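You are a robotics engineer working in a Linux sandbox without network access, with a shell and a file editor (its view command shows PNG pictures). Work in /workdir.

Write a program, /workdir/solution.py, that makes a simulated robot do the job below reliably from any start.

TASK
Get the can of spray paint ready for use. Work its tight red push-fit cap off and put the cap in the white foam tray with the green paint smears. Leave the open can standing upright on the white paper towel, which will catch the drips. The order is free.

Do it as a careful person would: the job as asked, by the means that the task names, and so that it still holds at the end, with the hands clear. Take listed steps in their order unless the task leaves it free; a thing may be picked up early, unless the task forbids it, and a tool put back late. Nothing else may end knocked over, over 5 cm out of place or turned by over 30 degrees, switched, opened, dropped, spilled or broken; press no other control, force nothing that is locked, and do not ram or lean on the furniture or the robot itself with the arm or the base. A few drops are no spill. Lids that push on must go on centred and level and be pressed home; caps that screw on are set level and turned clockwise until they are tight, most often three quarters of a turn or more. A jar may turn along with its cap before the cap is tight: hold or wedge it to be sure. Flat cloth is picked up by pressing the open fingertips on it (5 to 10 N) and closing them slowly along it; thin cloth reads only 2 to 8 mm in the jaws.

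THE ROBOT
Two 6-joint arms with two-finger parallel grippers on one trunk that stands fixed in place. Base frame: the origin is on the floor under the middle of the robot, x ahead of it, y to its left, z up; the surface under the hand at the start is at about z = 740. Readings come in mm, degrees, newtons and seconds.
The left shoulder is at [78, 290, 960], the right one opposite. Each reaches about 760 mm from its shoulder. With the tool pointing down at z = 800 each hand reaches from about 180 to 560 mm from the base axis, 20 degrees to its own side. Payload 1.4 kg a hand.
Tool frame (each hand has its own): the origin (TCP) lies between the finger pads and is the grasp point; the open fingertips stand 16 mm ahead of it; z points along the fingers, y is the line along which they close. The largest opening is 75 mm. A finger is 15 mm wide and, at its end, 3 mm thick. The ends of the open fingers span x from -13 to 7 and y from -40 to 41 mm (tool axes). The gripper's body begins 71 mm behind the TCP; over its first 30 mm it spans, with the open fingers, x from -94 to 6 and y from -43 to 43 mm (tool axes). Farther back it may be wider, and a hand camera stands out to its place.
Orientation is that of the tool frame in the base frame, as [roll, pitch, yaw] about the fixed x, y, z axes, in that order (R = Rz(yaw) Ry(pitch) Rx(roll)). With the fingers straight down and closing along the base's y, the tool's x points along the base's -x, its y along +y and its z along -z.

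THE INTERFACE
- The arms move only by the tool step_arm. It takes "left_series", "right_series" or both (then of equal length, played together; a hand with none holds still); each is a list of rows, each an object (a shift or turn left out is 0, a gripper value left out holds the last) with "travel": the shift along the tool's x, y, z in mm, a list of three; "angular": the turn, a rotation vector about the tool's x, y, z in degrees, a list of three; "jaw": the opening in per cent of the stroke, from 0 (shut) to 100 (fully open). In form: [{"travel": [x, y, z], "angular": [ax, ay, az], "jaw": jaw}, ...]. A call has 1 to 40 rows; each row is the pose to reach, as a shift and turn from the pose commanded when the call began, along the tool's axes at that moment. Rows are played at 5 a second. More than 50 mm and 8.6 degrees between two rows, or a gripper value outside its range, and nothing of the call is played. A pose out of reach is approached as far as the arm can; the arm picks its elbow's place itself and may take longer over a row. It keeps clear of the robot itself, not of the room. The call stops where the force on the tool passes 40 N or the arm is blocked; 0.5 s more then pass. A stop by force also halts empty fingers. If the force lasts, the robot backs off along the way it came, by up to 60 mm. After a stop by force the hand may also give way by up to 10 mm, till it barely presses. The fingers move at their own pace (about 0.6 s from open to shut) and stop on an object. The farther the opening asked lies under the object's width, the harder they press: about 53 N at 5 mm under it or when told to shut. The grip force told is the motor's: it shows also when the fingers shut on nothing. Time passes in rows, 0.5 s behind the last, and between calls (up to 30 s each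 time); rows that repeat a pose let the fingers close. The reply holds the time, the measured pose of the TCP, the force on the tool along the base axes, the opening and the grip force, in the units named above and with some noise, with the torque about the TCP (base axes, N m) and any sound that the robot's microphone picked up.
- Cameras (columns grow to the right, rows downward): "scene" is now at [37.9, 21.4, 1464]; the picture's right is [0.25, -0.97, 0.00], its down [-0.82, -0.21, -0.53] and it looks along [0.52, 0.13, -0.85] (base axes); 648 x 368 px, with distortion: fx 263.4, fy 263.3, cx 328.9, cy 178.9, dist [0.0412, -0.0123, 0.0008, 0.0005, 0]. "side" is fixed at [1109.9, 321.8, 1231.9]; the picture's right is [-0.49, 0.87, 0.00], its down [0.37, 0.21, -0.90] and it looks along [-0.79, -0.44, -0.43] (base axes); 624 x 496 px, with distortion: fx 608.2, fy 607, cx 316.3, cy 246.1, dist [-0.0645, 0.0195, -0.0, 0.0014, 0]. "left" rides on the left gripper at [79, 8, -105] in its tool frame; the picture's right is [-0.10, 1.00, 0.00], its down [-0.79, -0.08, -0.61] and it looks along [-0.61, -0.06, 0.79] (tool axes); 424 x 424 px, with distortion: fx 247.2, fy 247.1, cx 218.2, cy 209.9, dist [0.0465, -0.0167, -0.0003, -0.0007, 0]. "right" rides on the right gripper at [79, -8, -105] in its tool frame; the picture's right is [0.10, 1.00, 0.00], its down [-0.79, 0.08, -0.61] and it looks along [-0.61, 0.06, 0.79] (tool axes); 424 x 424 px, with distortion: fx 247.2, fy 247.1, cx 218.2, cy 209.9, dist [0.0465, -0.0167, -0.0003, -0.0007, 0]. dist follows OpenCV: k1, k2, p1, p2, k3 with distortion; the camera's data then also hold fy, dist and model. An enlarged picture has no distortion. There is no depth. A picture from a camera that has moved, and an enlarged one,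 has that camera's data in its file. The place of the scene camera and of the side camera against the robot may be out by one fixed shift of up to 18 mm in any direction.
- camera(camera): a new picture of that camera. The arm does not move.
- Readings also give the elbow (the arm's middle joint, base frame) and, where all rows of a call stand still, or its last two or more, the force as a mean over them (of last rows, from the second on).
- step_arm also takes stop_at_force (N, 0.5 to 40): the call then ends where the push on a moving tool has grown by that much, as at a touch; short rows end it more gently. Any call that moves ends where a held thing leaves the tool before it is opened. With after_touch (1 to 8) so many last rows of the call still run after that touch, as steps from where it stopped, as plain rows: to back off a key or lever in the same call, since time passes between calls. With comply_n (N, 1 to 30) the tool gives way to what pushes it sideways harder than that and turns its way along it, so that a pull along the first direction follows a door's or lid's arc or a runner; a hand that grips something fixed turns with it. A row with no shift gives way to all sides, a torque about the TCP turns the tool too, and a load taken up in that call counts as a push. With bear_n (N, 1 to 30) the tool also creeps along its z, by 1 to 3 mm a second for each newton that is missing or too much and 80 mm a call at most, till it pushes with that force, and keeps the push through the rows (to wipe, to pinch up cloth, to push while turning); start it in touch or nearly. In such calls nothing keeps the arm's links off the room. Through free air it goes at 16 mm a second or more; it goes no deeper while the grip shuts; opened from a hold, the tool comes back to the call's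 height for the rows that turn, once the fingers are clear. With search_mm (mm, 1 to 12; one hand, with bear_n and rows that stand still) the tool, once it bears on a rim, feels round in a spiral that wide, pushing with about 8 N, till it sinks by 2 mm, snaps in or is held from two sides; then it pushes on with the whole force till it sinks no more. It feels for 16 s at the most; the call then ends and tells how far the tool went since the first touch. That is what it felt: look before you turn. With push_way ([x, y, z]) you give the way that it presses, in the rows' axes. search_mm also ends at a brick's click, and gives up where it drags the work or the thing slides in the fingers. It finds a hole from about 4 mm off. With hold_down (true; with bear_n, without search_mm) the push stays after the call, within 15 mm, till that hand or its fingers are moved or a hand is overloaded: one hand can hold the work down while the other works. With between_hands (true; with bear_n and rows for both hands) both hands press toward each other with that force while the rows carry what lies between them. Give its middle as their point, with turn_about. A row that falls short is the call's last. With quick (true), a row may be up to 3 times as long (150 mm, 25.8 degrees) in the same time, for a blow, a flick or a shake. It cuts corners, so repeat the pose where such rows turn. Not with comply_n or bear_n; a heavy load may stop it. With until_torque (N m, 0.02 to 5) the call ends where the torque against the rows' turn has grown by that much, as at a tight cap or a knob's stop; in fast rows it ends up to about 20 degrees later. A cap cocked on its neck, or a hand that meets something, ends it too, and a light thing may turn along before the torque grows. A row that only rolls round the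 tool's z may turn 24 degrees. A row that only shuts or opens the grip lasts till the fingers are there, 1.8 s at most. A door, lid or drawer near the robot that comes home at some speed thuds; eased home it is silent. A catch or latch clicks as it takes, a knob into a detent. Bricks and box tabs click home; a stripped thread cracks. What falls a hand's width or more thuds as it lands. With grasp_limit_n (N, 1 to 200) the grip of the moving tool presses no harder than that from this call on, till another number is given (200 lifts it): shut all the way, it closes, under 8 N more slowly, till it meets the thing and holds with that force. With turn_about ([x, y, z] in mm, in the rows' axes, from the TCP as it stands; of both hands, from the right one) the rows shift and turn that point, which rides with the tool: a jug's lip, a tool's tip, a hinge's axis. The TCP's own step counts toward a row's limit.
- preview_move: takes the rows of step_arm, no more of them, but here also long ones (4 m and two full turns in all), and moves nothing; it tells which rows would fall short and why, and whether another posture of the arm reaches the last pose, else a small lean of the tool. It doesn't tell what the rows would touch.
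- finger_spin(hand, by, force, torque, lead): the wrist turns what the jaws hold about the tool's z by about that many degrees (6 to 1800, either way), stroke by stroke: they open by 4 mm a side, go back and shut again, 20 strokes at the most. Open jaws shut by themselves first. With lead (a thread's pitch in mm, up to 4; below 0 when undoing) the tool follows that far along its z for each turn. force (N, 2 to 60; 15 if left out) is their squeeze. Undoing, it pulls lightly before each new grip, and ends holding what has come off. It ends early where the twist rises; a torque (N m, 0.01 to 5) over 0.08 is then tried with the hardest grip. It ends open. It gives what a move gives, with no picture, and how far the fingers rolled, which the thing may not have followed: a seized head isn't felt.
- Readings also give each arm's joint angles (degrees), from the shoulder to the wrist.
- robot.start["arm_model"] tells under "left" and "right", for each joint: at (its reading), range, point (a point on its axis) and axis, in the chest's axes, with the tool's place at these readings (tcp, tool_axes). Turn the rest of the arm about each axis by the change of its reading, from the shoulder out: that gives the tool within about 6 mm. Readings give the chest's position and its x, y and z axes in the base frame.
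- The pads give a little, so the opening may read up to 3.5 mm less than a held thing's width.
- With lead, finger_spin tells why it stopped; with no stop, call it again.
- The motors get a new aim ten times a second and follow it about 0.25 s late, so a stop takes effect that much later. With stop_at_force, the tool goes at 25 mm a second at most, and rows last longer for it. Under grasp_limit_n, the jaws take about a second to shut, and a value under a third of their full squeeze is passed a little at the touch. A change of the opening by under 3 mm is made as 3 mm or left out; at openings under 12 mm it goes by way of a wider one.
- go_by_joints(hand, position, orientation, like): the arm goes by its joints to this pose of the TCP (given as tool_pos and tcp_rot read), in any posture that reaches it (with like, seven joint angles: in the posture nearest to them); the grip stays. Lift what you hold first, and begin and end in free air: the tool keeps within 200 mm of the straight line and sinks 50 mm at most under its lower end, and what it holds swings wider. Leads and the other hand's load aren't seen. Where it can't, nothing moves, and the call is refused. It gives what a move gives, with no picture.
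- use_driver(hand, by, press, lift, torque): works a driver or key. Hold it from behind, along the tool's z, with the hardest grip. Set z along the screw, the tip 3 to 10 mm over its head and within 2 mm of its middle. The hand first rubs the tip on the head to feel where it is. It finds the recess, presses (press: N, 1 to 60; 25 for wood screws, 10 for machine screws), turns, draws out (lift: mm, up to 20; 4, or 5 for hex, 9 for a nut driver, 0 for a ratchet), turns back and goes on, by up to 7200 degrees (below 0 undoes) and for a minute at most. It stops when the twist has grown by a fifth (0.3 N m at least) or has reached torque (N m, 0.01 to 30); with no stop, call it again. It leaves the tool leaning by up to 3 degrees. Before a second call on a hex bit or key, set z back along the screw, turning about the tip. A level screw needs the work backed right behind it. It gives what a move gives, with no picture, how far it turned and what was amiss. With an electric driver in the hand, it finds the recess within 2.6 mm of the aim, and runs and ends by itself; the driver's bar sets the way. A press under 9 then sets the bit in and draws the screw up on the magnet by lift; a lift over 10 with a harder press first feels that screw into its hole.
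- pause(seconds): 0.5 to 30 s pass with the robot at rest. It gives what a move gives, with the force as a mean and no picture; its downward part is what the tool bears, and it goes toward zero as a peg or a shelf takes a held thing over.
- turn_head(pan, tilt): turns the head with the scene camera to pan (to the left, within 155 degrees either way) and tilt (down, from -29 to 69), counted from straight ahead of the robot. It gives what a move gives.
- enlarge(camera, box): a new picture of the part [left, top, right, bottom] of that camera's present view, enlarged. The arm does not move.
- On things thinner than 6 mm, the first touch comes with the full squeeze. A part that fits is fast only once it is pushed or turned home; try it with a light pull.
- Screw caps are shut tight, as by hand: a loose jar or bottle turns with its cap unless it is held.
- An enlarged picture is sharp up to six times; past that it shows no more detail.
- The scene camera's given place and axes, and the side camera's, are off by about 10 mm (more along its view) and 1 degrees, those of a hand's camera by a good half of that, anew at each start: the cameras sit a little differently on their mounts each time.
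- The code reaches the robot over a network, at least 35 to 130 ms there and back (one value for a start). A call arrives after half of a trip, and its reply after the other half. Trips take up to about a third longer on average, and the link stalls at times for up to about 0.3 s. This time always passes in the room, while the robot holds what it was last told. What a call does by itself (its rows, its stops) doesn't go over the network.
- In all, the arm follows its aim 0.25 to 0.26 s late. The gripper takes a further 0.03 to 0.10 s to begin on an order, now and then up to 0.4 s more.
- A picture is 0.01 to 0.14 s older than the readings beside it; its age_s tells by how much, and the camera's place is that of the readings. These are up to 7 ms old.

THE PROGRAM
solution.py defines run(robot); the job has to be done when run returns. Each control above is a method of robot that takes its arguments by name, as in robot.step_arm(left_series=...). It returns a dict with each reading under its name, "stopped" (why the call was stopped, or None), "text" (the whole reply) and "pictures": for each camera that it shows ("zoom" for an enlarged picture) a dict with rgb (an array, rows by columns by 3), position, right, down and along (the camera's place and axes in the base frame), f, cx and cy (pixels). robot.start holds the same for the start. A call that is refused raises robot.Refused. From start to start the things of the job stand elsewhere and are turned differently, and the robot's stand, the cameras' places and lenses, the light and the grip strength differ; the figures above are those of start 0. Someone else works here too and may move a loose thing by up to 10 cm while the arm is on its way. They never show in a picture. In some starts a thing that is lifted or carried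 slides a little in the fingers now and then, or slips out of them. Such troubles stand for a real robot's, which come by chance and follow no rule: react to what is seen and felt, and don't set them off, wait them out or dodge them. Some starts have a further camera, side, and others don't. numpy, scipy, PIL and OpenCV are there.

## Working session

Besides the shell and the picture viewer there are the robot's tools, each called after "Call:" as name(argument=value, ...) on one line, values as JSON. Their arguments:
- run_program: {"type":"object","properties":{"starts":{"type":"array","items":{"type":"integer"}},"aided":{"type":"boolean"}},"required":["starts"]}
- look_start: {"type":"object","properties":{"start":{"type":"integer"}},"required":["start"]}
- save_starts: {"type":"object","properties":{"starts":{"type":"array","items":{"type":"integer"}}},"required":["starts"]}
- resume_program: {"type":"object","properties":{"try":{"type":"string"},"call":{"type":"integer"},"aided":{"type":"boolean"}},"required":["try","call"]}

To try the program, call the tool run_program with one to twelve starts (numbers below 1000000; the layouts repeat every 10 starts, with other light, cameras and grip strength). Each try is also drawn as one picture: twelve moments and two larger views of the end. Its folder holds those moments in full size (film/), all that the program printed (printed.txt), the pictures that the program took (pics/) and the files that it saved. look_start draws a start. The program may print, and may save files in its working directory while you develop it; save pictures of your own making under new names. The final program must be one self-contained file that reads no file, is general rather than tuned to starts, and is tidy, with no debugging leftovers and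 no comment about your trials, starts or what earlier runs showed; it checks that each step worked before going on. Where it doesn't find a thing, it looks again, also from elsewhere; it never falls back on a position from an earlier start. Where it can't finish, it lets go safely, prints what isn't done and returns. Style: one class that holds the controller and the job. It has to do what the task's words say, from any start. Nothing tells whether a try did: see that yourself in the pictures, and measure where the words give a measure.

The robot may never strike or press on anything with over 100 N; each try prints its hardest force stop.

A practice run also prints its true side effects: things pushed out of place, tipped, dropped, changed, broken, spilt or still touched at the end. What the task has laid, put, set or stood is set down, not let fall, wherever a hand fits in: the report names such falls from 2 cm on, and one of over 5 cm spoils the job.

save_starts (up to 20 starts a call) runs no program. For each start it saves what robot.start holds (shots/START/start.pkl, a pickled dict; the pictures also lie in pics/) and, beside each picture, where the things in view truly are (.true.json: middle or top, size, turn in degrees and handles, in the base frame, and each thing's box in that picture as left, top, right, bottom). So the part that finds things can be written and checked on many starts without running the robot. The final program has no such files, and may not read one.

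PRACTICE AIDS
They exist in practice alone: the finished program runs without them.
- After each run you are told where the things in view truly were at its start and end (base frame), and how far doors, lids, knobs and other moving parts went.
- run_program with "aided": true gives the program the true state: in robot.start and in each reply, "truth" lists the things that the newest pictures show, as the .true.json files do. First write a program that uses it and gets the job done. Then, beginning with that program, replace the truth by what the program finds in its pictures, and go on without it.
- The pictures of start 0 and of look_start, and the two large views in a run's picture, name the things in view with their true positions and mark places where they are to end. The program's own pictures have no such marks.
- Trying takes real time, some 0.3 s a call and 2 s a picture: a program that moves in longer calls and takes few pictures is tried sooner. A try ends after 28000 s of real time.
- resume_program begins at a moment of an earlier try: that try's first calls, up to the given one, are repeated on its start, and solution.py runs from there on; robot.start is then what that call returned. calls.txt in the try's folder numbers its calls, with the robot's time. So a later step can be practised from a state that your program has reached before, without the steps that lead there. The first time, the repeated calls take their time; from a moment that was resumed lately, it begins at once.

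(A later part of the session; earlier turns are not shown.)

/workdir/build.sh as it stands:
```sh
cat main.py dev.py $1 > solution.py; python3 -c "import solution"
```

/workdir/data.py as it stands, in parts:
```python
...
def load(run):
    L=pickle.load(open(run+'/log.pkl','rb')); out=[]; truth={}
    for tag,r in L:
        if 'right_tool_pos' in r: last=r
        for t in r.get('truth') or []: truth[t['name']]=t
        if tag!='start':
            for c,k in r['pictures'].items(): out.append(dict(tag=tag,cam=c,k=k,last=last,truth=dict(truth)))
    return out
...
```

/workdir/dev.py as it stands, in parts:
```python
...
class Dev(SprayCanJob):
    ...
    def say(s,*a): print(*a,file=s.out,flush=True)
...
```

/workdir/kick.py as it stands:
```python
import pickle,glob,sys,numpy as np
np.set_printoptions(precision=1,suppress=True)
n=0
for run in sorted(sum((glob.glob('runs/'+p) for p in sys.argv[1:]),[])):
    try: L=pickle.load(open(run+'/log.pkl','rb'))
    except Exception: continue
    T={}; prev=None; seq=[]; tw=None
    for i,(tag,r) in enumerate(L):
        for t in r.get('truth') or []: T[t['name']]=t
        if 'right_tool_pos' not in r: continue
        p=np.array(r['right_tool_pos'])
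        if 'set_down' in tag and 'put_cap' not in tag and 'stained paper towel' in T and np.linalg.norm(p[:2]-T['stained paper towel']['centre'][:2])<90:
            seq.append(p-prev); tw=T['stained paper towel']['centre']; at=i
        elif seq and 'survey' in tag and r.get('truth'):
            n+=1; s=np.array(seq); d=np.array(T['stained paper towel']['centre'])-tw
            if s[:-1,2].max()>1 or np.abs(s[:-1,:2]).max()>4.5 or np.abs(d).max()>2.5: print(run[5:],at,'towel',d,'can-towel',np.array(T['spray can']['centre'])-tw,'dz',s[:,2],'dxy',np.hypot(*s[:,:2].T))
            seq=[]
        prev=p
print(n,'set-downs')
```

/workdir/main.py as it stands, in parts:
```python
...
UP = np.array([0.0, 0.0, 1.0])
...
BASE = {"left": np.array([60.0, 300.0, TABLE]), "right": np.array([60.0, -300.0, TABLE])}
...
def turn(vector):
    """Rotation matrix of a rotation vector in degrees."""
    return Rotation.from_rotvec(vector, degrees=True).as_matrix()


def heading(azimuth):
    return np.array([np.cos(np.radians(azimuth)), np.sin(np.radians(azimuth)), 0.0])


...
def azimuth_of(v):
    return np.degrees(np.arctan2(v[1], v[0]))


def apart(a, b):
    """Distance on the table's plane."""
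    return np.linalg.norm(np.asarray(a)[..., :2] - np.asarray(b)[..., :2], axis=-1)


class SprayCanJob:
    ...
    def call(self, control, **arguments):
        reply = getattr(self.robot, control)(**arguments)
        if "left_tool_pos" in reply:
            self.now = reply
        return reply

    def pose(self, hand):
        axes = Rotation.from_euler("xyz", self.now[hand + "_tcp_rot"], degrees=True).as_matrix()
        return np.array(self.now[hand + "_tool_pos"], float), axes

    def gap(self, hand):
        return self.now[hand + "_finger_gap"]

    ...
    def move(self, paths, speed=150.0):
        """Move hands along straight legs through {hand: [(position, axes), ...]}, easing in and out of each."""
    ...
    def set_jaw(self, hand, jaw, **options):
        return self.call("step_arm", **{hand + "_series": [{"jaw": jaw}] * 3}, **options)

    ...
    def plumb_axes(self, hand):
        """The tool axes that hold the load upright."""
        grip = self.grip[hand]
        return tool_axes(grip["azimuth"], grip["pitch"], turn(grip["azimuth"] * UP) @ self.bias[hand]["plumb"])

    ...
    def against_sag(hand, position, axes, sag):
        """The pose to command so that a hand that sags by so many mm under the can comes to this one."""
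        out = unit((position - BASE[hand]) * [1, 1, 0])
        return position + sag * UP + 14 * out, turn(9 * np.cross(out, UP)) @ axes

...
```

View /workdir/v/a.png

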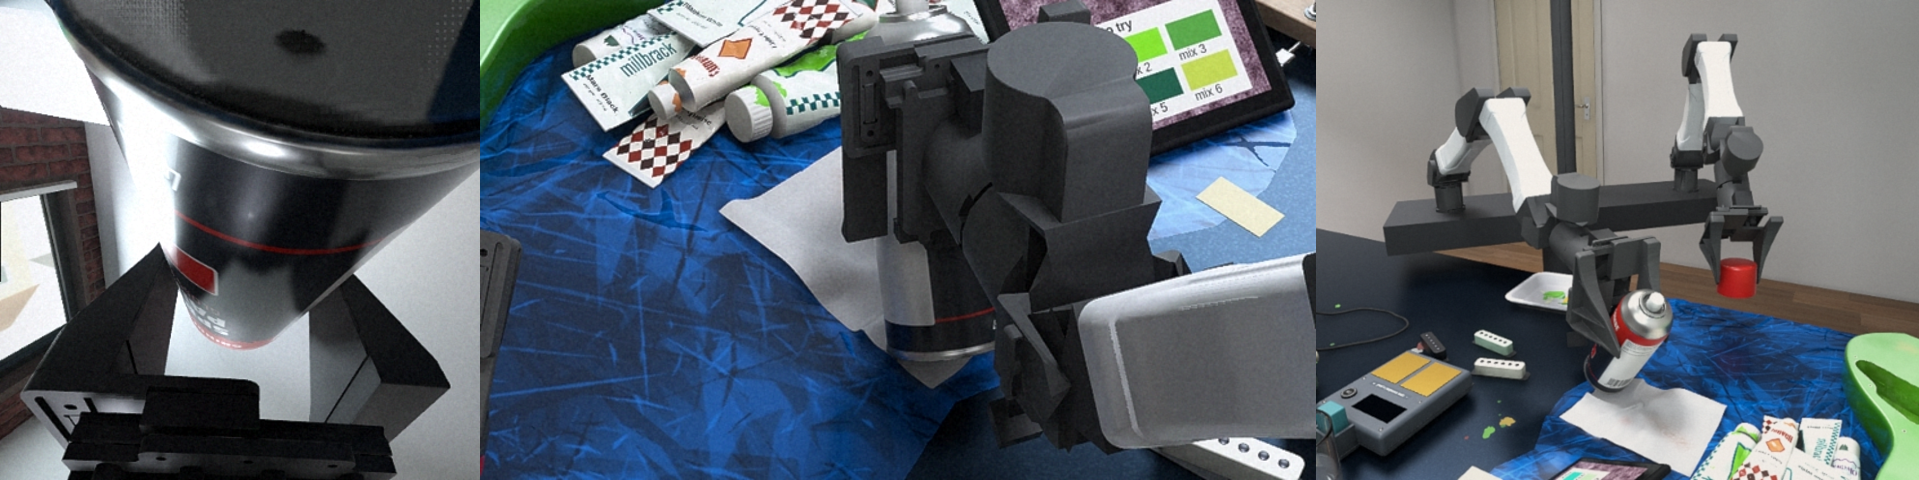

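```bash
cd /workdir; cat runs/031_start49/printed.txt | cut -c1-1500; echo; cat runs/032_start49/printed.txt | cut -c1-2500; python3 kick.py '02[0-9]_*' '030_*' '033_*'
```

```text
pause 225.9 [728.3 -89.6 839.2] 64.8 [-5.8 -1.4 -1.8] ([716.0, -90.0, 833.0], 2) 
0 226.8 [729.4 -89.3 837.4] 64.8 [-4.  -0.4 -0.6] ([717.0, -90.0, 832.0], 2) 
1 227.8 [735.1 -87.5 844.5] 64.8 [-5.3 -1.3 -0.9] ([724.0, -87.0, 839.0], 6) 
2 228.6 [734.3 -87.8 838.5] 64.8 [-8.1 -1.3 -0.6] ([723.0, -88.0, 833.0], 6) 
3 229.5 [735.4 -87.5 838.6] 64.8 [-7.4 -1.8  0.6] ([724.0, -87.0, 833.0], 6) 
4 230.4 [735.9 -86.9 838.6] 64.8 [-6.5 -1.7  1.3] ([725.0, -87.0, 833.0], 7) 
5 231.3 [738.3 -86.2 838.6] 64.8 [-8.2 -3.   1. ] ([727.0, -86.0, 834.0], 8) 
6 232.2 [739.7 -85.8 838.6] 64.8 [-7.7 -1.5  0.5] ([729.0, -86.0, 834.0], 8) 
7 233.1 [740.6 -85.5 838.5] 64.8 [-9.5 -2.6  2.3] ([730.0, -86.0, 834.0], 9) 

0  [ 7. 19.] 831.0 0 3 | 1  [-9. 23.] 832.0 1 3 | 2  [-3.  0.] 831.0 1 3 | 3 KICK [20. -3.] 831.0 1 3 [ 0.  0. -1.] [  2.2 -10.2 -13.6   0.2   0.2  -0.4] None | 4  [  8. -19.] 831.0 1 3 | 5  [18.  2.] 831.0 1 3 | 6  [ 0. 14.] 832.0 1 4 | 7  [-3.  3.] 832.0 2 4 | 8 KICK [-8. -3.] 832.0 2 5 [0. 0. 0.] [-8.8 -8.9 -4.8  0.2 -0.4  0.1] None | 9 KICK [-7. -7.] 832.0 3 5 [0. 1. 0.] [-8.9 -7.8  0.1 -0.5 -0.2] None | 10 KICK [18. -7.] 832.0 2 5 [-1. -1. -1.] [-8.2 -7.1 -0.1 -1.1 -0.6] None | 11 KICK [ 8. 22.] 832.0 3 5 [0. 1. 0.] [ -7.4 -11.3  -8.3  -0.1  -0.4  -0.3] None | 12 KICK [28. 14.] 832.0 1 5 [0. 0. 0.] [-8.1 -5.2 -1.5 -0.3 -0.3] None | 13 KICK [10. -8.] 832.0 3 5 [ 0.  0. -1.] [ -9.4 -11.6  -2.7   0.3  -0.7] None | 14 KICK [-6. 22.] 832.0 2 5 [0. 0. 0.] [ -4.3 -11.   -6.1   0.   -0.3  -0.5] None | 15 KICK [  9. -13.] 832.0 2 5 [0. 0. 0.] [-9.  -7.5 -2.5 -0.3 -0.3] None | 16  [14. 13.] 832.0 1 4 | 17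  [12. 21.] 832.0 1 4 | 18  [-12.   6.] 832.0 3 4 | 19 KICK [  8. -16.] 832.0 2 5 [ 1.  0. -1.] [-9.1 -6.5 -0.2 -0.7 -0.2] None | 20 KICK [17. 17.] 832.0 3 6 [ 0.  1. -1.] [-8.3 -2.2 -7.2  0.1 -0.5 -0.1] None | 21 KICK [14. -6.] 832.0 3 6 [0. 0. 0.] [ -9.3 -10.4  -7.7   0.4   0.   -0.6] None | 22 KICK [24.  2.] 832.0 2 5 [0. 0. 0.] [-9.7 -5.2 -3.5  0.  -0.4] None | 23 KICK [ 9. 15.] 833.0 5 7 [0. 0. 0.] [-9.8 -9.1 -1.9 -0.7 -0.1] None | 24 KICK [-6. 19.] 833.0 5 7 [0. 0. 0.] [-11.2 -10.6  -1.9  -0.1  -0.1] None | 25 KICK [19. 15.] 833.0 3 7 [0. 0. 0.] [-5.5 -8.6 -6.3  0.  -0.4 -0.4] None | 26 KICK [-3. 18.] 833.0 4 7 [1. 1. 0.] [ -9.2 -10.3  -0.8   0.   -0.3] None | 27 KICK [ -4. -14.] 833.0 4 7 [ 1.  0. -1.] [-10.2  -9.4   0.4  -0.4  -0.5] None | 28 KICK [27. 21.] 833.0 4 7 [-1.  0.  0.] [ -5.7 -10.3 -10.5  -0.2  -0.1  -0.4] None | 29 KICK [28.  3.] 833.0 4 7 [0. 0. 0.] [ -9.2 -10.4  -4.5   0.   -0.3  -0.3] None | 30 KICK [  2. -17.] 833.0 4 7 [0. 0. 0.] [-9.  -9.7  0.  -0.4 -0.2] None | 31 KICK [18. 13.] 833.0 3 7 [0. 0. 0.] [-8.4 -9.3 -0.1 -0.4 -0.2] None | 32 KICK [25. -4.] 833.0 4 7 [0. 0. 0.] [-9.9 -9.9 -4.   0.  -0.6 -0.3] None | 33 KICK [0. 9.] 833.0 4 7 [0. 0. 0.] [-9.8 -9.6 -1.1 -0.1 -0.2] None | 34 KICK [24. 25.] 832.0 3 7 [ 0.  0. -1.] [-7.6 -8.9 -6.5 -0.1  0.  -0.7] None | 35 KICK [-4.  6.] 833.0 4 7 [0. 0. 0.] [-10.1  -9.8   0.6  -0.4  -0.3] None | kicks 26
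021_start10 72 towel [0. 0. 0.] can-towel [ 1. -3. 89.] dz [-14.3  -8.2  -0.1  -0.9  -0.2  13. ] dxy [6.7 2.4 1.1 0.2 0.3 4.4]
021_start13 74 towel [0. 0. 0.] can-towel [-3. -5. 89.] dz [-16.1  -8.9  -8.3  -0.1  -0.4  -0.6   3.4] dxy [6.6 3.8 0.9 1.6 0.8 0.7 0.8]
021_start19 73 towel [0. 0. 0.] can-towel [-16. -21.  89.] dz [-13.   -9.2  -2.2   0.3  -0.6   7.3] dxy [8.  2.  2.5 1.1 0.8 3. ]
023_start22 74 towel [0. 0. 0.] can-towel [18.  6. 89.] dz [-12.1 -12.1  -8.   -1.   -0.9   0.    5.8] dxy [5.2 1.7 1.3 2.1 1.4 0.6 2. ]
023_start24 74 towel [0. 0. 0.] can-towel [ 8.  1. 89.] dz [-17.7 -10.9  -4.8   0.2   0.1  -1.1   2.9] dxy [8.3 2.6 3.7 1.3 0.4 0.6 1. ]
023_start25 74 towel [0. 0. 0.] can-towel [10.  6. 89.] dz [-14.8  -9.8  -5.6  -0.1  -0.7  -0.5   3.7] dxy [6.9 3.5 1.2 0.5 0.6 0.5 1.4]
023_start27 75 towel [0. 0. 0.] can-towel [-5. -5. 88.] dz [-13.3 -14.8  -0.1   0.7  -0.7   2. ] dxy [9.7 1.6 4.1 3.7 1.  1.2]
023_start28 74 towel [0. 0. 0.] can-towel [-8.  0. 89.] dz [-18.  -10.5  -5.   -0.1  -0.3  -0.7   4.7] dxy [6.  2.8 2.2 1.6 0.4 0.2 1.9]
023_start30 73 towel [0. 0. 0.] can-towel [ 7.  6. 89.] dz [-18.1 -10.5   0.7   0.   -0.2   3.6] dxy [8.3 2.8 3.1 1.1 0.5 1. ]
023_start31 74 towel [0. 0. 0.] can-towel [ -8. -10.  88.] dz [-17.4  -9.6  -1.1  -0.3  -1.    4.5] dxy [8.4 5.2 2.4 0.5 0.5 2.4]
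030_start49 139 towel [0. 0. 0.] can-towel [321. 557.  29.] dz [-12.9  -8.5   6.   -0.5] dxy [ 0.9  1.4 23.3  6.2]
030_start52 93 towel [0. 0. 0.] can-towel [ 13. -25.  88.] dz [-17.    0.5  -2.2  -0.7   3.8] dxy [107.5   9.3   1.4   1.7   1.2]
42 set-downs
```

Call:
resume_program(try="033_start40", call=96, aided=true)

```text
start 40: the program ran to its end; ended at 157 s after 5 calls; force stops 0; side effects: spray can is still touched; spray can/cap is still touched; picture: runs/035_start40/film.png
truly, at the start (base frame, mm): spray can middle [713.0, 68.0, 830.0], turned 29.0 degrees; white foam tray middle [387.0, -101.0, 751.0], turned -128.0 degrees; stained paper towel middle [729.0, -88.0, 742.0], its own corners [[756.0, 14.0, 741.0], [625.0, -101.0, 741.0], [704.0, -191.0, 741.0], [835.0, -75.0, 741.0]], 100% lying open; black spare pickup middle [494.0, -330.0, 749.0], turned -159.0 degrees; mint spare pickup middle [511.0, -242.0, 749.0], turned -141.0 degrees; soldering iron lead middle [373.0, -465.0, 748.0]; cream spare pickup middle [584.0, -239.0, 749.0], turned -118.0 degrees; temperature dial middle [520.0, -492.0, 777.0], turned to 135.0 degrees (shut 0.0, open 270.0); soldering station power button middle [487.0, -534.0, 804.0], slid to -0.0 (shut 0.0, open 2.0); coil tester middle [631.0, -376.0, 758.0], turned -135.0 degrees; tester power button middle [623.0, -421.0, 776.0], slid to -0.0 (shut 0.0, open 2.0); soldering station middle [554.0, -554.0, 789.0], turned -135.0 degrees; 9 V cell middle [679.0, -424.0, 773.0], turned -135.0 degrees; potentiometer in its wooden jig middle [269.0, -651.0, 755.0], turned -149.0 degrees; rinsing glass middle [764.0, -438.0, 786.0], turned -135.0 degrees
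truly, at the end (base frame, mm): spray can middle [709.0, -90.0, 831.0], turned -54.0 degrees; white foam tray middle [385.0, -100.0, 751.0], turned -129.0 degrees; stained paper towel middle [731.0, -87.0, 741.0], its own corners [[756.0, 16.0, 741.0], [625.0, -101.0, 746.0], [706.0, -191.0, 741.0], [836.0, -74.0, 741.0]], 100% lying open; lid middle [546.0, 157.0, 816.0], turned 91.0 degrees; large ribbed tube cap middle [824.0, 0.0, 759.0], turned 35.0 degrees; leaf green paint tube middle [878.0, -77.0, 751.0], turned 35.0 degrees; light copper paint tube middle [867.0, -3.0, 771.0], turned 35.0 degrees; small fluted tube cap middle [830.0, 48.0, 763.0], turned 35.0 degrees; turquoise paint tube middle [842.0, 28.0, 747.0], turned -131.0 degrees; tablet middle [869.0, -220.0, 780.0], turned -154.0 degrees; cream spare pickup middle [584.0, -239.0, 749.0], turned -118.0 degrees; mars black paint tube middle [867.0, 54.0, 757.0], turned -140.0 degrees; folded tablet cover middle [867.0, -221.0, 764.0], turned -154.0 degrees; pine green paint tube middle [937.0, -78.0, 748.0], turned 36.0 degrees; big black-capped titanium white paint tube middle [936.0, -18.0, 765.0], turned -141.0 degrees; small smooth tube cap middle [875.0, 89.0, 755.0], turned 44.0 degrees
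truly, parts that move: temperature dial turns from 0 (shut) to 270 (open) degrees: 135 at the start, 135 to 135 on the way, 135 at the end; soldering station power button slides from 0 (shut) to 2 (open) mm: -0 at the start, -0 to -0 on the way, -0 at the end; tester power button slides from 0 (shut) to 2 (open) mm: -0 at the start, -0 to -0 on the way, -0 at the end
{'name': 'spray can', 'centre': [709.0, -90.0, 831.0], 'size': [66.0, 66.0, 179.0], 'yaw': -54.0, 'tilt': 2, 'foot_top_z': [740.0, 922.0]}
{'name': 'stained paper towel', 'centre': [731.0, -87.0, 741.0], 'corners': [[836.0, -74.0, 741.0], [756.0, 16.0, 741.0], [625.0, -101.0, 746.0], [706.0, -191.0, 741.0]], 'top_z': 746.0, 'own_corners': [[756.0, 16.0, 741.0], [625.0, -101.0, 746.0], [706.0, -191.0, 741.0], [836.0, -74.0, 741.0]], 'lies_open': 1.0}
{'name': 'spray can', 'centre': [709.0, -90.0, 831.0], 'size': [66.0, 66.0, 179.0], 'yaw': -54.0, 'tilt': 2, 'foot_top_z': [740.0, 922.0]}
{'name': 'stained paper towel', 'centre': [731.0, -87.0, 741.0], 'corners': [[836.0, -74.0, 741.0], [756.0, 16.0, 741.0], [625.0, -101.0, 746.0], [706.0, -191.0, 741.0]], 'top_z': 746.0, 'own_corners': [[756.0, 16.0, 741.0], [625.0, -101.0, 746.0], [706.0, -191.0, 741.0], [836.0, -74.0, 741.0]], 'lies_open': 1.0}
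```

```bash
cd /workdir; cat > e17.py <<'EOF'

import time
def run(robot):
    J=Dev(robot); h='right'; rng=np.random.default_rng(SEED); t0=time.time()
    def t():
        J.call('camera',camera='right'); J.log=J.log[:1]
        return np.array(J.truth['spray can']['centre']),J.truth['spray can']['tilt'],np.array(J.truth['stained paper towel']['centre'])
    J.call('camera',camera='scene')
    p0,A=J.pose(h); c,tilt,w=t(); off=p0-c; w0=w; events=0; T=[]; az=azimuth_of(p0-BASE[h])
    side=np.cross(UP,heading(az)); A=turn(-LEAN*side)@A
    for k in range(N):
        B=turn(rng.uniform(-2.5,2.5)*side+rng.uniform(-1.5,1.5)*heading(az))@A
        goal=np.r_[0.5*(w+w0)[:2]+rng.uniform(-22,22,2),852]+off
        if k: J.move({h:[J.against_sag(h,goal,B,70),J.against_sag(h,goal,B,40)]},70)
        J.move({h:[(goal,B)]},70)
        z=J.pose(h)[0][2]; lag=0; S=[]; followed=False
        for _ in range(12):
            p=J.pose(h)[0]; st=J.move({h:[(np.r_[goal[:2],z-10],B)]},50); q=J.pose(h)[0]; S.append(q-p)
            sunk,z=z-q[2],q[2]; lag=0 if sunk>5 else lag+10-sunk; followed=followed or sunk>5
            if st or lag>WEIGHT+(0 if followed else 10): break
        c,tilt,w2=t(); S=np.array(S); T.append(tilt)
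        bad=S[1:,2].max()>1.5 or np.abs(w2-w).max()>2.5 or st or tilt>7
        J.say('CYCLE',k,'KICK' if bad else '',(c-w)[:2],c[2],tilt,w2-w,S[:,2],np.hypot(*S[:,:2].T),st)
        if bad: events+=1; print(k,(c-w)[:2],c[2],tilt,w2-w,S[:,2],np.hypot(*S[:,:2].T),bool(st))
        w=w2
        if J.gap(h)<55 or tilt>14: break
        J.set_jaw(h,100)
        c,tilt,w2=t()
        if tilt>3 or np.abs(w2-w).max()>2.5: print(k,'after release',c,tilt,w2-w); events+=1
        if tilt>10: break
        w=w2
        J.move({h:[(c+off,A)]},40); J.move({h:[(c+off,A)]},40); J.set_jaw(h,0)
        if J.gap(h)<55: print('missed'); break
        if time.time()-t0>LIMIT: break
    print('cycles',k+1,'events',events,'tilts',np.bincount(T),'secs',int(time.time()-t0))
SEED,N,WEIGHT,LEAN,LIMIT=1,120,26,0,1500
EOF
sh build.sh e17.py; python3 smoke.py
```

```text
undefined attrs: set()
undefined names: set()
```

Call:
resume_program(try="033_start40", call=91, aided=true)

```text
start 40: the program ran to its end; ended at 349 s after 170 calls; force stops 1, the hardest at 40 N; side effects: spray can tipped; spray can on the floor; spray can/cap is still touched; spray can was dropped, not set down; picture: runs/036_start40/film.png
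truly, at the start (base frame, mm): spray can middle [713.0, 68.0, 830.0], turned 29.0 degrees; white foam tray middle [387.0, -101.0, 751.0], turned -128.0 degrees; stained paper towel middle [729.0, -88.0, 742.0], its own corners [[756.0, 14.0, 741.0], [625.0, -101.0, 741.0], [704.0, -191.0, 741.0], [835.0, -75.0, 741.0]], 100% lying open; black spare pickup middle [494.0, -330.0, 749.0], turned -159.0 degrees; mint spare pickup middle [511.0, -242.0, 749.0], turned -141.0 degrees; soldering iron lead middle [373.0, -465.0, 748.0]; cream spare pickup middle [584.0, -239.0, 749.0], turned -118.0 degrees; temperature dial middle [520.0, -492.0, 777.0], turned to 135.0 degrees (shut 0.0, open 270.0); soldering station power button middle [487.0, -534.0, 804.0], slid to -0.0 (shut 0.0, open 2.0); coil tester middle [631.0, -376.0, 758.0], turned -135.0 degrees; tester power button middle [623.0, -421.0, 776.0], slid to -0.0 (shut 0.0, open 2.0); soldering station middle [554.0, -554.0, 789.0], turned -135.0 degrees; 9 V cell middle [679.0, -424.0, 773.0], turned -135.0 degrees; potentiometer in its wooden jig middle [269.0, -651.0, 755.0], turned -149.0 degrees; rinsing glass middle [764.0, -438.0, 786.0], turned -135.0 degrees
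truly, at the end (base frame, mm): spray can middle [875.0, 487.0, 804.0], turned -111.0 degrees; white foam tray middle [385.0, -100.0, 751.0], turned -129.0 degrees; stained paper towel middle [736.0, -56.0, 743.0], its own corners [[796.0, 25.0, 741.0], [637.0, -30.0, 741.0], [682.0, -142.0, 748.0], [830.0, -83.0, 742.0]], 92% lying open; lid middle [545.0, 159.0, 812.0], turned 91.0 degrees; large ribbed tube cap middle [824.0, 0.0, 759.0], turned 35.0 degrees; leaf green paint tube middle [878.0, -77.0, 750.0], turned 35.0 degrees; light copper paint tube middle [867.0, -2.0, 771.0], turned 38.0 degrees; small fluted tube cap middle [828.0, 47.0, 762.0], turned 38.0 degrees; turquoise paint tube middle [842.0, 29.0, 747.0], turned -131.0 degrees; mars black paint tube middle [866.0, 54.0, 755.0], turned -137.0 degrees; tablet middle [869.0, -220.0, 780.0], turned -154.0 degrees; pine green paint tube middle [937.0, -78.0, 748.0], turned 36.0 degrees; small smooth tube cap middle [876.0, 90.0, 755.0], turned 44.0 degrees; folded tablet cover middle [867.0, -221.0, 764.0], turned -154.0 degrees; sap green paint tube middle [911.0, 52.0, 748.0], turned 44.0 degrees; big black-capped titanium white paint tube middle [939.0, -16.0, 764.0], turned -141.0 degrees
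truly, parts that move: temperature dial turns from 0 (shut) to 270 (open) degrees: 135 at the start, 135 to 135 on the way, 135 at the end; soldering station power button slides from 0 (shut) to 2 (open) mm: -0 at the start, -0 to -0 on the way, -0 at the end; tester power button slides from 0 (shut) to 2 (open) mm: -0 at the start, -0 to -0 on the way, -0 at the end
6 [  2. -10.] 831.0 2 [6. 0. 0.] [-9.7 -1.5  0.1 -0.8] [1.  3.4 1.2 0.7] False
11 [-1. 10.] 831.0 2 [-4.  3.  0.] [ -4.4 -15.3  -1.9  -0.5   0.1] [1.5 1.6 3.9 0.6 0.8] False
12 after release [780. -56. 830.] 0 [10. 32.  2.]
13 [126. 522.] 814.0 137 [-6. -3.  0.] [ 8.3 -8.6 -1.8 14. ] [ 6.4  1.3  1.4 28.4] True
cycles 14 events 4 tilts [1 2 5 5 0 0 0 0 0 0 0 0 0 0 0 0 0 0 0 0 0 0 0 0 0 0 0 0 0 0 0 0 0 0 0 0 0 0 0 0 0 0 0 0 0 0 0 0 0 0 0 0 0 0 0 0 0 0 0 0 0 0 0 0 0 0 0 0 0 0 0 0 0 0 0 0 0 0 0 0 0 0 0 0 0 0 0 0 0 0 0 0 0 0 0 0 0 0 0 0 0 0 0 0 0 0 0 0 0
 0 0 0 0 0 0 0 0 0 0 0 0 0 0 0 0 0 0 0 0 0 0 0 0 0 0 0 0 1] secs 264
```

```bash
cd /workdir; grep CYCLE runs/036_start40/dev.txt | cut -c1-170; python3 - <<'EOF'
from PIL import Image
import glob
fs=sorted(glob.glob('runs/036_start40/pics/*right.png')); print(len(fs))
fs=fs[-10:]
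o=Image.new('RGB',(5*380,2*380))
for k,f in enumerate(fs): o.paste(Image.open(f).convert('RGB').rotate(180).resize((380,380)),(k%5*380,k//5*380))
o.save('v/a.png')
EOF
```

```text
CYCLE 0  [-9. 19.] 831.0 1 [ 1.  1. -1.] [-13.4  -7.3  -1.1  -0.1  -1.1] [2.2 1.3 3.9 0.3 0.4] None
CYCLE 1  [17. -4.] 831.0 3 [ 0. -1.  1.] [-8.8 -5.7 -0.1 -0.3 -0.5] [3.6 0.3 4.4 0.4 0.4] None
CYCLE 2  [13. -1.] 832.0 3 [2. 0. 1.] [-1.6 -1.4 -0.1 -0.7] [0.9 4.5 0.4 0.3] None
CYCLE 3  [-6. -5.] 831.0 2 [0. 0. 0.] [-7.3 -0.4  0.2 -1.1] [0.9 4.9 0.6 0.2] None
CYCLE 4  [-13. -11.] 832.0 3 [ 0. -1.  0.] [-1.6 -0.1 -0.3 -0.7] [0.4 0.4 0.9 0.4] None
CYCLE 5  [ 0. 18.] 831.0 2 [0. 0. 0.] [-1.1 -0.3 -0.8 -0.2] [0.5 1.3 0.8 0.4] None
CYCLE 6 KICK [  2. -10.] 831.0 2 [6. 0. 0.] [-9.7 -1.5  0.1 -0.8] [1.  3.4 1.2 0.7] None
CYCLE 7  [ -1. -16.] 831.0 2 [0. 0. 0.] [ 0.  -8.5 -3.7  0.4 -0.7  0. ] [0.3 1.3 1.3 2.6 0.1 0.3] None
CYCLE 8  [ 2. 16.] 831.0 1 [-1.  1.  0.] [-0.4 -1.  -0.9 -0.6] [0.2 0.6 0.2 1.4] None
CYCLE 9  [ -4. -20.] 832.0 3 [0. 0. 0.] [-1.  -0.3  0.  -0.3] [0.3 0.6 1.4 0.4] None
CYCLE 10  [  1. -13.] 830.0 0 [ 0. -1.  0.] [-0.9 -0.8 -1.3 -0.1] [0.7 0.2 1.2 0. ] None
CYCLE 11 KICK [-1. 10.] 831.0 2 [-4.  3.  0.] [ -4.4 -15.3  -1.9  -0.5   0.1] [1.5 1.6 3.9 0.6 0.8] None
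CYCLE 12  [9. 9.] 831.0 3 [ 0. -1.  0.] [ -8.7 -11.5   0.2  -0.2  -0.6] [3.3 1.6 4.4 0.4 0.5] None
CYCLE 13 KICK [126. 522.] 814.0 137 [-6. -3.  0.] [ 8.3 -8.6 -1.8 14. ] [ 6.4  1.3  1.4 28.4] stopped in row 3 (right hand): the force on the tool passed its limit at 40 
29
```

View /workdir/v/a.png

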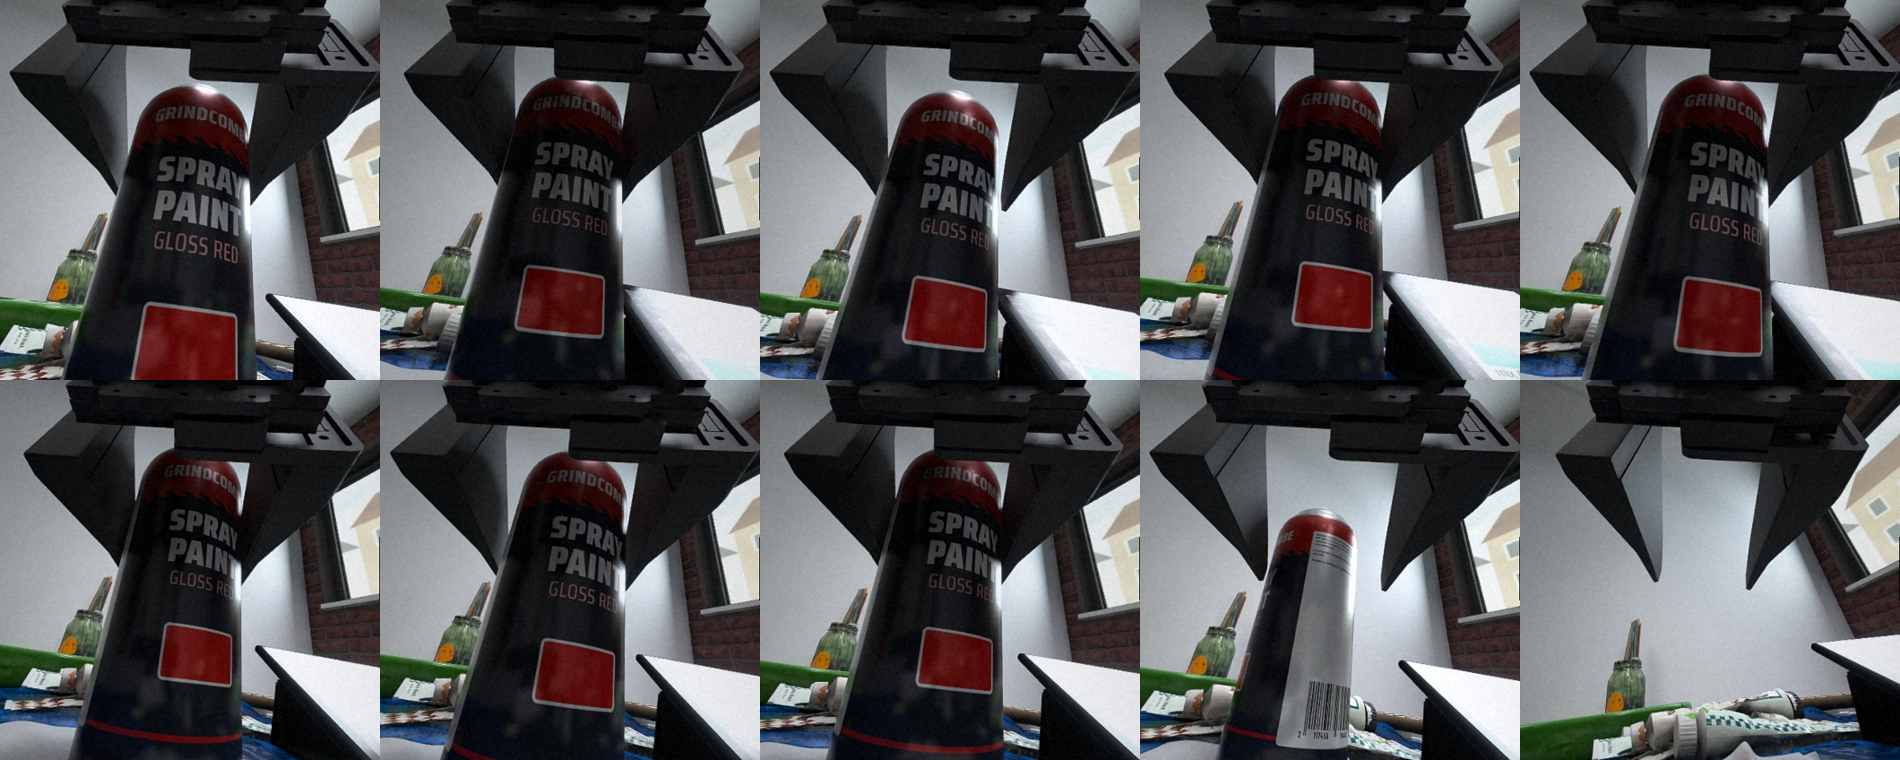

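```bash
cd /workdir; python3 - <<'EOF'
import pickle,glob,numpy as np
for n in (23,26,29,32,34,36,38,39,40,41,42,43,44,45,46,48,50,27):
    r=sorted(glob.glob('runs/0*_start%d/log.pkl'%n)); r=[x for x in r if x[5:8] in('028','029','030','033')][0]
    L=pickle.load(open(r,'rb')); k=L[0][1]['pictures']['scene']
    # grip z at uncap, touch z on the towel
    g=[x['right_tool_pos'] for t,x in L if t=='uncap/take/set_jaw/set_jaw' and 'right_tool_pos' in x][0]
    d=[x['right_tool_pos'][2] for t,x in L if t=='uncap/carry_can/set_down']
    print(n,round(k['f'],2),round(k['cx'],2),'grip z',g[2],'down',np.round(np.array(d)-g[2],1))
EOF
```

```text
23 294.9 328.9 grip z 858.4 down []
26 279.1 328.9 grip z 845.1 down []
29 243.9 328.9 grip z 833.0 down []
32 258.9 328.9 grip z 849.4 down []
34 237.3 328.9 grip z 832.7 down []
36 234.7 328.9 grip z 843.7 down []
38 232.1 328.9 grip z 853.4 down []
39 263.9 328.9 grip z 830.8 down []
40 236.2 328.9 grip z 860.9 down []
41 236.0 328.9 grip z 855.4 down []
42 299.5 328.9 grip z 854.6 down []
43 293.3 328.9 grip z 863.1 down []
44 295.7 328.9 grip z 833.0 down []
45 252.9 328.9 grip z 849.8 down []
46 280.6 328.9 grip z 843.3 down []
48 260.0 328.9 grip z 857.8 down []
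50 233.7 328.9 grip z 855.4 down [24.7 17.7  5.2  4.3  4.1  4.1]
27 312.2 328.9 grip z 836.2 down [18.4  4.9  1.5  1.8  1.3]
```

```bash
cd /workdir; python3 - <<'EOF'
import pickle,glob,numpy as np
for r in sorted(glob.glob('runs/02[89]_*/log.pkl')+glob.glob('runs/03[03]_*/log.pkl')):
    L=pickle.load(open(r,'rb'))
    g=[x['right_tool_pos'] for t,x in L if t.startswith('uncap/take/set_jaw') and 'right_tool_pos' in x]
    if not g: continue
    d=[x['right_tool_pos'][2] for t,x in L if t.startswith('uncap') and t.endswith('set_down') and 'right_tool_pos' in x]
    u=[x['right_tool_pos'][2] for t,x in L if t=='uncap' and 'right_tool_pos' in x]
    print(r[5:16],'grip z',g[0][2],'after uncap',round(u[-1]-g[0][2],1),'down',np.round(np.array(d)-g[0][2],1))
EOF
```

```text
028_start23 grip z 858.4 after uncap -0.1 down [34.3 22.6  8.7  4.7  4.4  4.1  3.8]
028_start26 grip z 845.1 after uncap -0.3 down [23.4 13.5  4.4  1.4  1.4  1.3]
028_start29 grip z 833.0 after uncap 0.0 down [22.9 12.3 10.5 10.5  9.8]
028_start32 grip z 849.4 after uncap -0.4 down [23.9 13.9  8.9  8.4  8.   7.4]
028_start33 grip z 859.5 after uncap -3.1 down []
028_start34 grip z 832.7 after uncap -0.3 down [11.5 -0.8 -4.8 -4.8 -5.2 -4.8]
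029_start35 grip z 846.4 after uncap 0.0 down []
029_start36 grip z 843.7 after uncap -0.2 down [24.6 15.1  3.2  2.7  2.9  2.5]
029_start37 grip z 834.2 after uncap 0.2 down []
029_start38 grip z 853.4 after uncap 0.2 down [27.4 17.4  7.8  4.3  4.5  3.7  3.3]
029_start39 grip z 830.8 after uncap 0.0 down [16.2  5.2  0.   0.2 -0.3 -0.5]
029_start40 grip z 860.9 after uncap -0.4 down [19.2 10.1  4.3  4.4  4.4  3.5]
029_start41 grip z 855.4 after uncap 0.6 down [19.7 11.7  3.5  2.7  2.9  2.1]
029_start42 grip z 854.6 after uncap 0.7 down [28.3 20.4  8.8  7.5  7.7  6.9]
029_start43 grip z 863.1 after uncap -0.4 down [19.7  8.9  5.   4.6  4.2  3.8]
029_start44 grip z 833.0 after uncap 0.0 down [11.3  2.5 -4.9 -5.  -5.3 -5.4]
029_start45 grip z 849.8 after uncap -0.2 down [27.1 19.2 11.1  6.6  6.3  6.5  6. ]
029_start46 grip z 843.3 after uncap -0.3 down [21.  17.   7.   1.5  1.5  1.2  1. ]
030_start47 grip z 833.4 after uncap -0.2 down []
030_start48 grip z 857.8 after uncap -0.2 down []
030_start49 grip z 832.3 after uncap -0.1 down [15.6  7.1 13.1]
030_start50 grip z 855.4 after uncap -0.2 down [24.7 17.7  5.2  4.3  4.1  4.1]
030_start51 grip z 856.7 after uncap 0.2 down [18.1  9.4  3.   2.3  2.   1.5]
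030_start52 grip z 851.4 after uncap -0.1 down []
033_start27 grip z 836.2 after uncap 0.5 down [18.4  4.9  1.5  1.8  1.3]
033_start38 grip z 853.6 after uncap -0.3 down [19.5 10.7  4.8  4.5  4.   3.4]
033_start40 grip z 852.4 after uncap -2.4 down [21.4 14.4  5.   2.3  1.9  0.1 -0.9]
033_start41 grip z 856.8 after uncap 0.0 down [20.1 15.   7.1  2.8  3.1  2.6  2.1]
```

```bash
cd /workdir; cat > e18.py <<'EOF'

import time
PLAN={294.9:'drop',279.1:'light',243.9:'drop',258.9:'tilt',237.3:'press',234.7:'light',232.1:'tilt',263.9:'light',236.0:'drop',299.5:'press',293.3:'tilt',295.7:'drop'}
class Stop(BaseException): pass
class Exp(Dev):
    def set_down(s,hand):
        if s.load['left']=='cap' and hand=='right': cycles(s); raise Stop
        super().set_down(hand)
def cycles(J):
    mode=PLAN[round(J.robot.start['pictures']['scene']['f'],1)]
    h='right'; rng=np.random.default_rng(2); t0=time.time()
    def t():
        J.call('camera',camera='right'); J.log=J.log[:1]
        return np.array(J.truth['spray can']['centre']),J.truth['spray can']['tilt'],np.array(J.truth['stained paper towel']['centre'])
    p0,A=J.pose(h); c,tilt,w=t(); off=p0-c; w0=w; T=[]; Z=[]; E=[]; az=azimuth_of(p0-BASE[h]); A=J.plumb_axes(h)
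    side=np.cross(UP,heading(az))
    for k in range(30):
        B=turn((rng.uniform(-1.5,1.5)+(6 if mode=='tilt' else 0))*side+rng.uniform(-1,1)*heading(az))@A
        goal=np.r_[0.5*(w+w0)[:2]+rng.uniform(-20,20,2)-(10 if np.linalg.norm(w[:2]-BASE[h][:2])>720 else 0)*heading(az)[:2],862]+off
        if k: J.move({h:[J.against_sag(h,goal,B,70),J.against_sag(h,goal,B,43)]},70)
        J.move({h:[(goal+25*UP,B),(goal,B)]},70)
        z=J.pose(h)[0][2]; lag=0; S=[]; followed=False
        for _ in range(12):
            over=z-off[2]-831; step=min(10,max(over-6,4)) if mode=='drop' else 10
            p=J.pose(h)[0]; st=J.move({h:[(np.r_[goal[:2],z-step],B)]},50); q=J.pose(h)[0]; S.append(q-p)
            sunk,z=z-q[2],q[2]; lag=0 if sunk>5 else lag+10-sunk; followed=followed or sunk>5
            if st: break
            if mode=='drop':
                if z-off[2]-831<11: break
            elif lag>(5 if mode=='light' else 26)+(0 if followed else 10): break
        c,tilt,w2=t(); S=np.array(S); T.append(tilt); Z.append(c[2]-830)
        J.say('CYCLE',k,(c-w)[:2],c[2],tilt,w2-w,S[:,2],np.hypot(*S[:,:2].T),st)
        if np.abs(w2-w).max()>2.5 or st or tilt>9: E.append(('held',k,int(np.abs(w2-w).max()),tilt))
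        w=w2
        if J.gap(h)<55 or tilt>14: break
        J.set_jaw(h,100)
        c2,tilt,w2=t(); J.say('FREE',k,c2-c,tilt,w2-w)
        if tilt>3 or np.abs(w2-w).max()>2.5 or apart(c,c2)>14: E.append(('free',k,int(np.abs(w2-w).max()),int(apart(c,c2)),tilt))
        if tilt>10 or apart(c,c2)>25: break
        w=w2
        J.move({h:[(c2+off,A)]},40); J.move({h:[(c2+off,A)]},40); J.set_jaw(h,0)
        if J.gap(h)<55: print('missed'); break
        off[2]=J.pose(h)[0][2]-830+(dz if k else 0) if False else off[2]
    print(mode,'cycles',k+1,E,'tilt',np.median(T),'z',np.percentile(Z,[10,50,90]),'secs',int(time.time()-t0))
def run(robot):
    J=Exp(robot)
    try: J.run()
    except Stop: pass
EOF
python3 - <<'EOF'
s=open('/workdir/e18.py').read()
s=s.replace('''        off[2]=J.pose(h)[0][2]-830+(dz if k else 0) if False else off[2]
''','''        if not k: dz=off[2]-(zc-830)
        off[2]=J.pose(h)[0][2]-830+dz
''').replace('''        J.move({h:[(c2+off,A)]},40); J.move({h:[(c2+off,A)]},40); J.set_jaw(h,0)
''','''        J.move({h:[(c2+off0,A)]},40); J.move({h:[(c2+off0,A)]},40); J.set_jaw(h,0)
''').replace('''        if not k: dz=off[2]-(zc-830)
        off[2]=J.pose(h)[0][2]-830+dz
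''','''        off[2]=J.pose(h)[0][2]-830+2
''').replace("off=p0-c; w0=w;","off=p0-c; off0=off-[0,0,2]; w0=w;")
open('/workdir/e18.py','w').write(s)
EOF
sh build.sh e18.py; python3 smoke.py
```

```text
undefined attrs: set()
undefined names: set()
```

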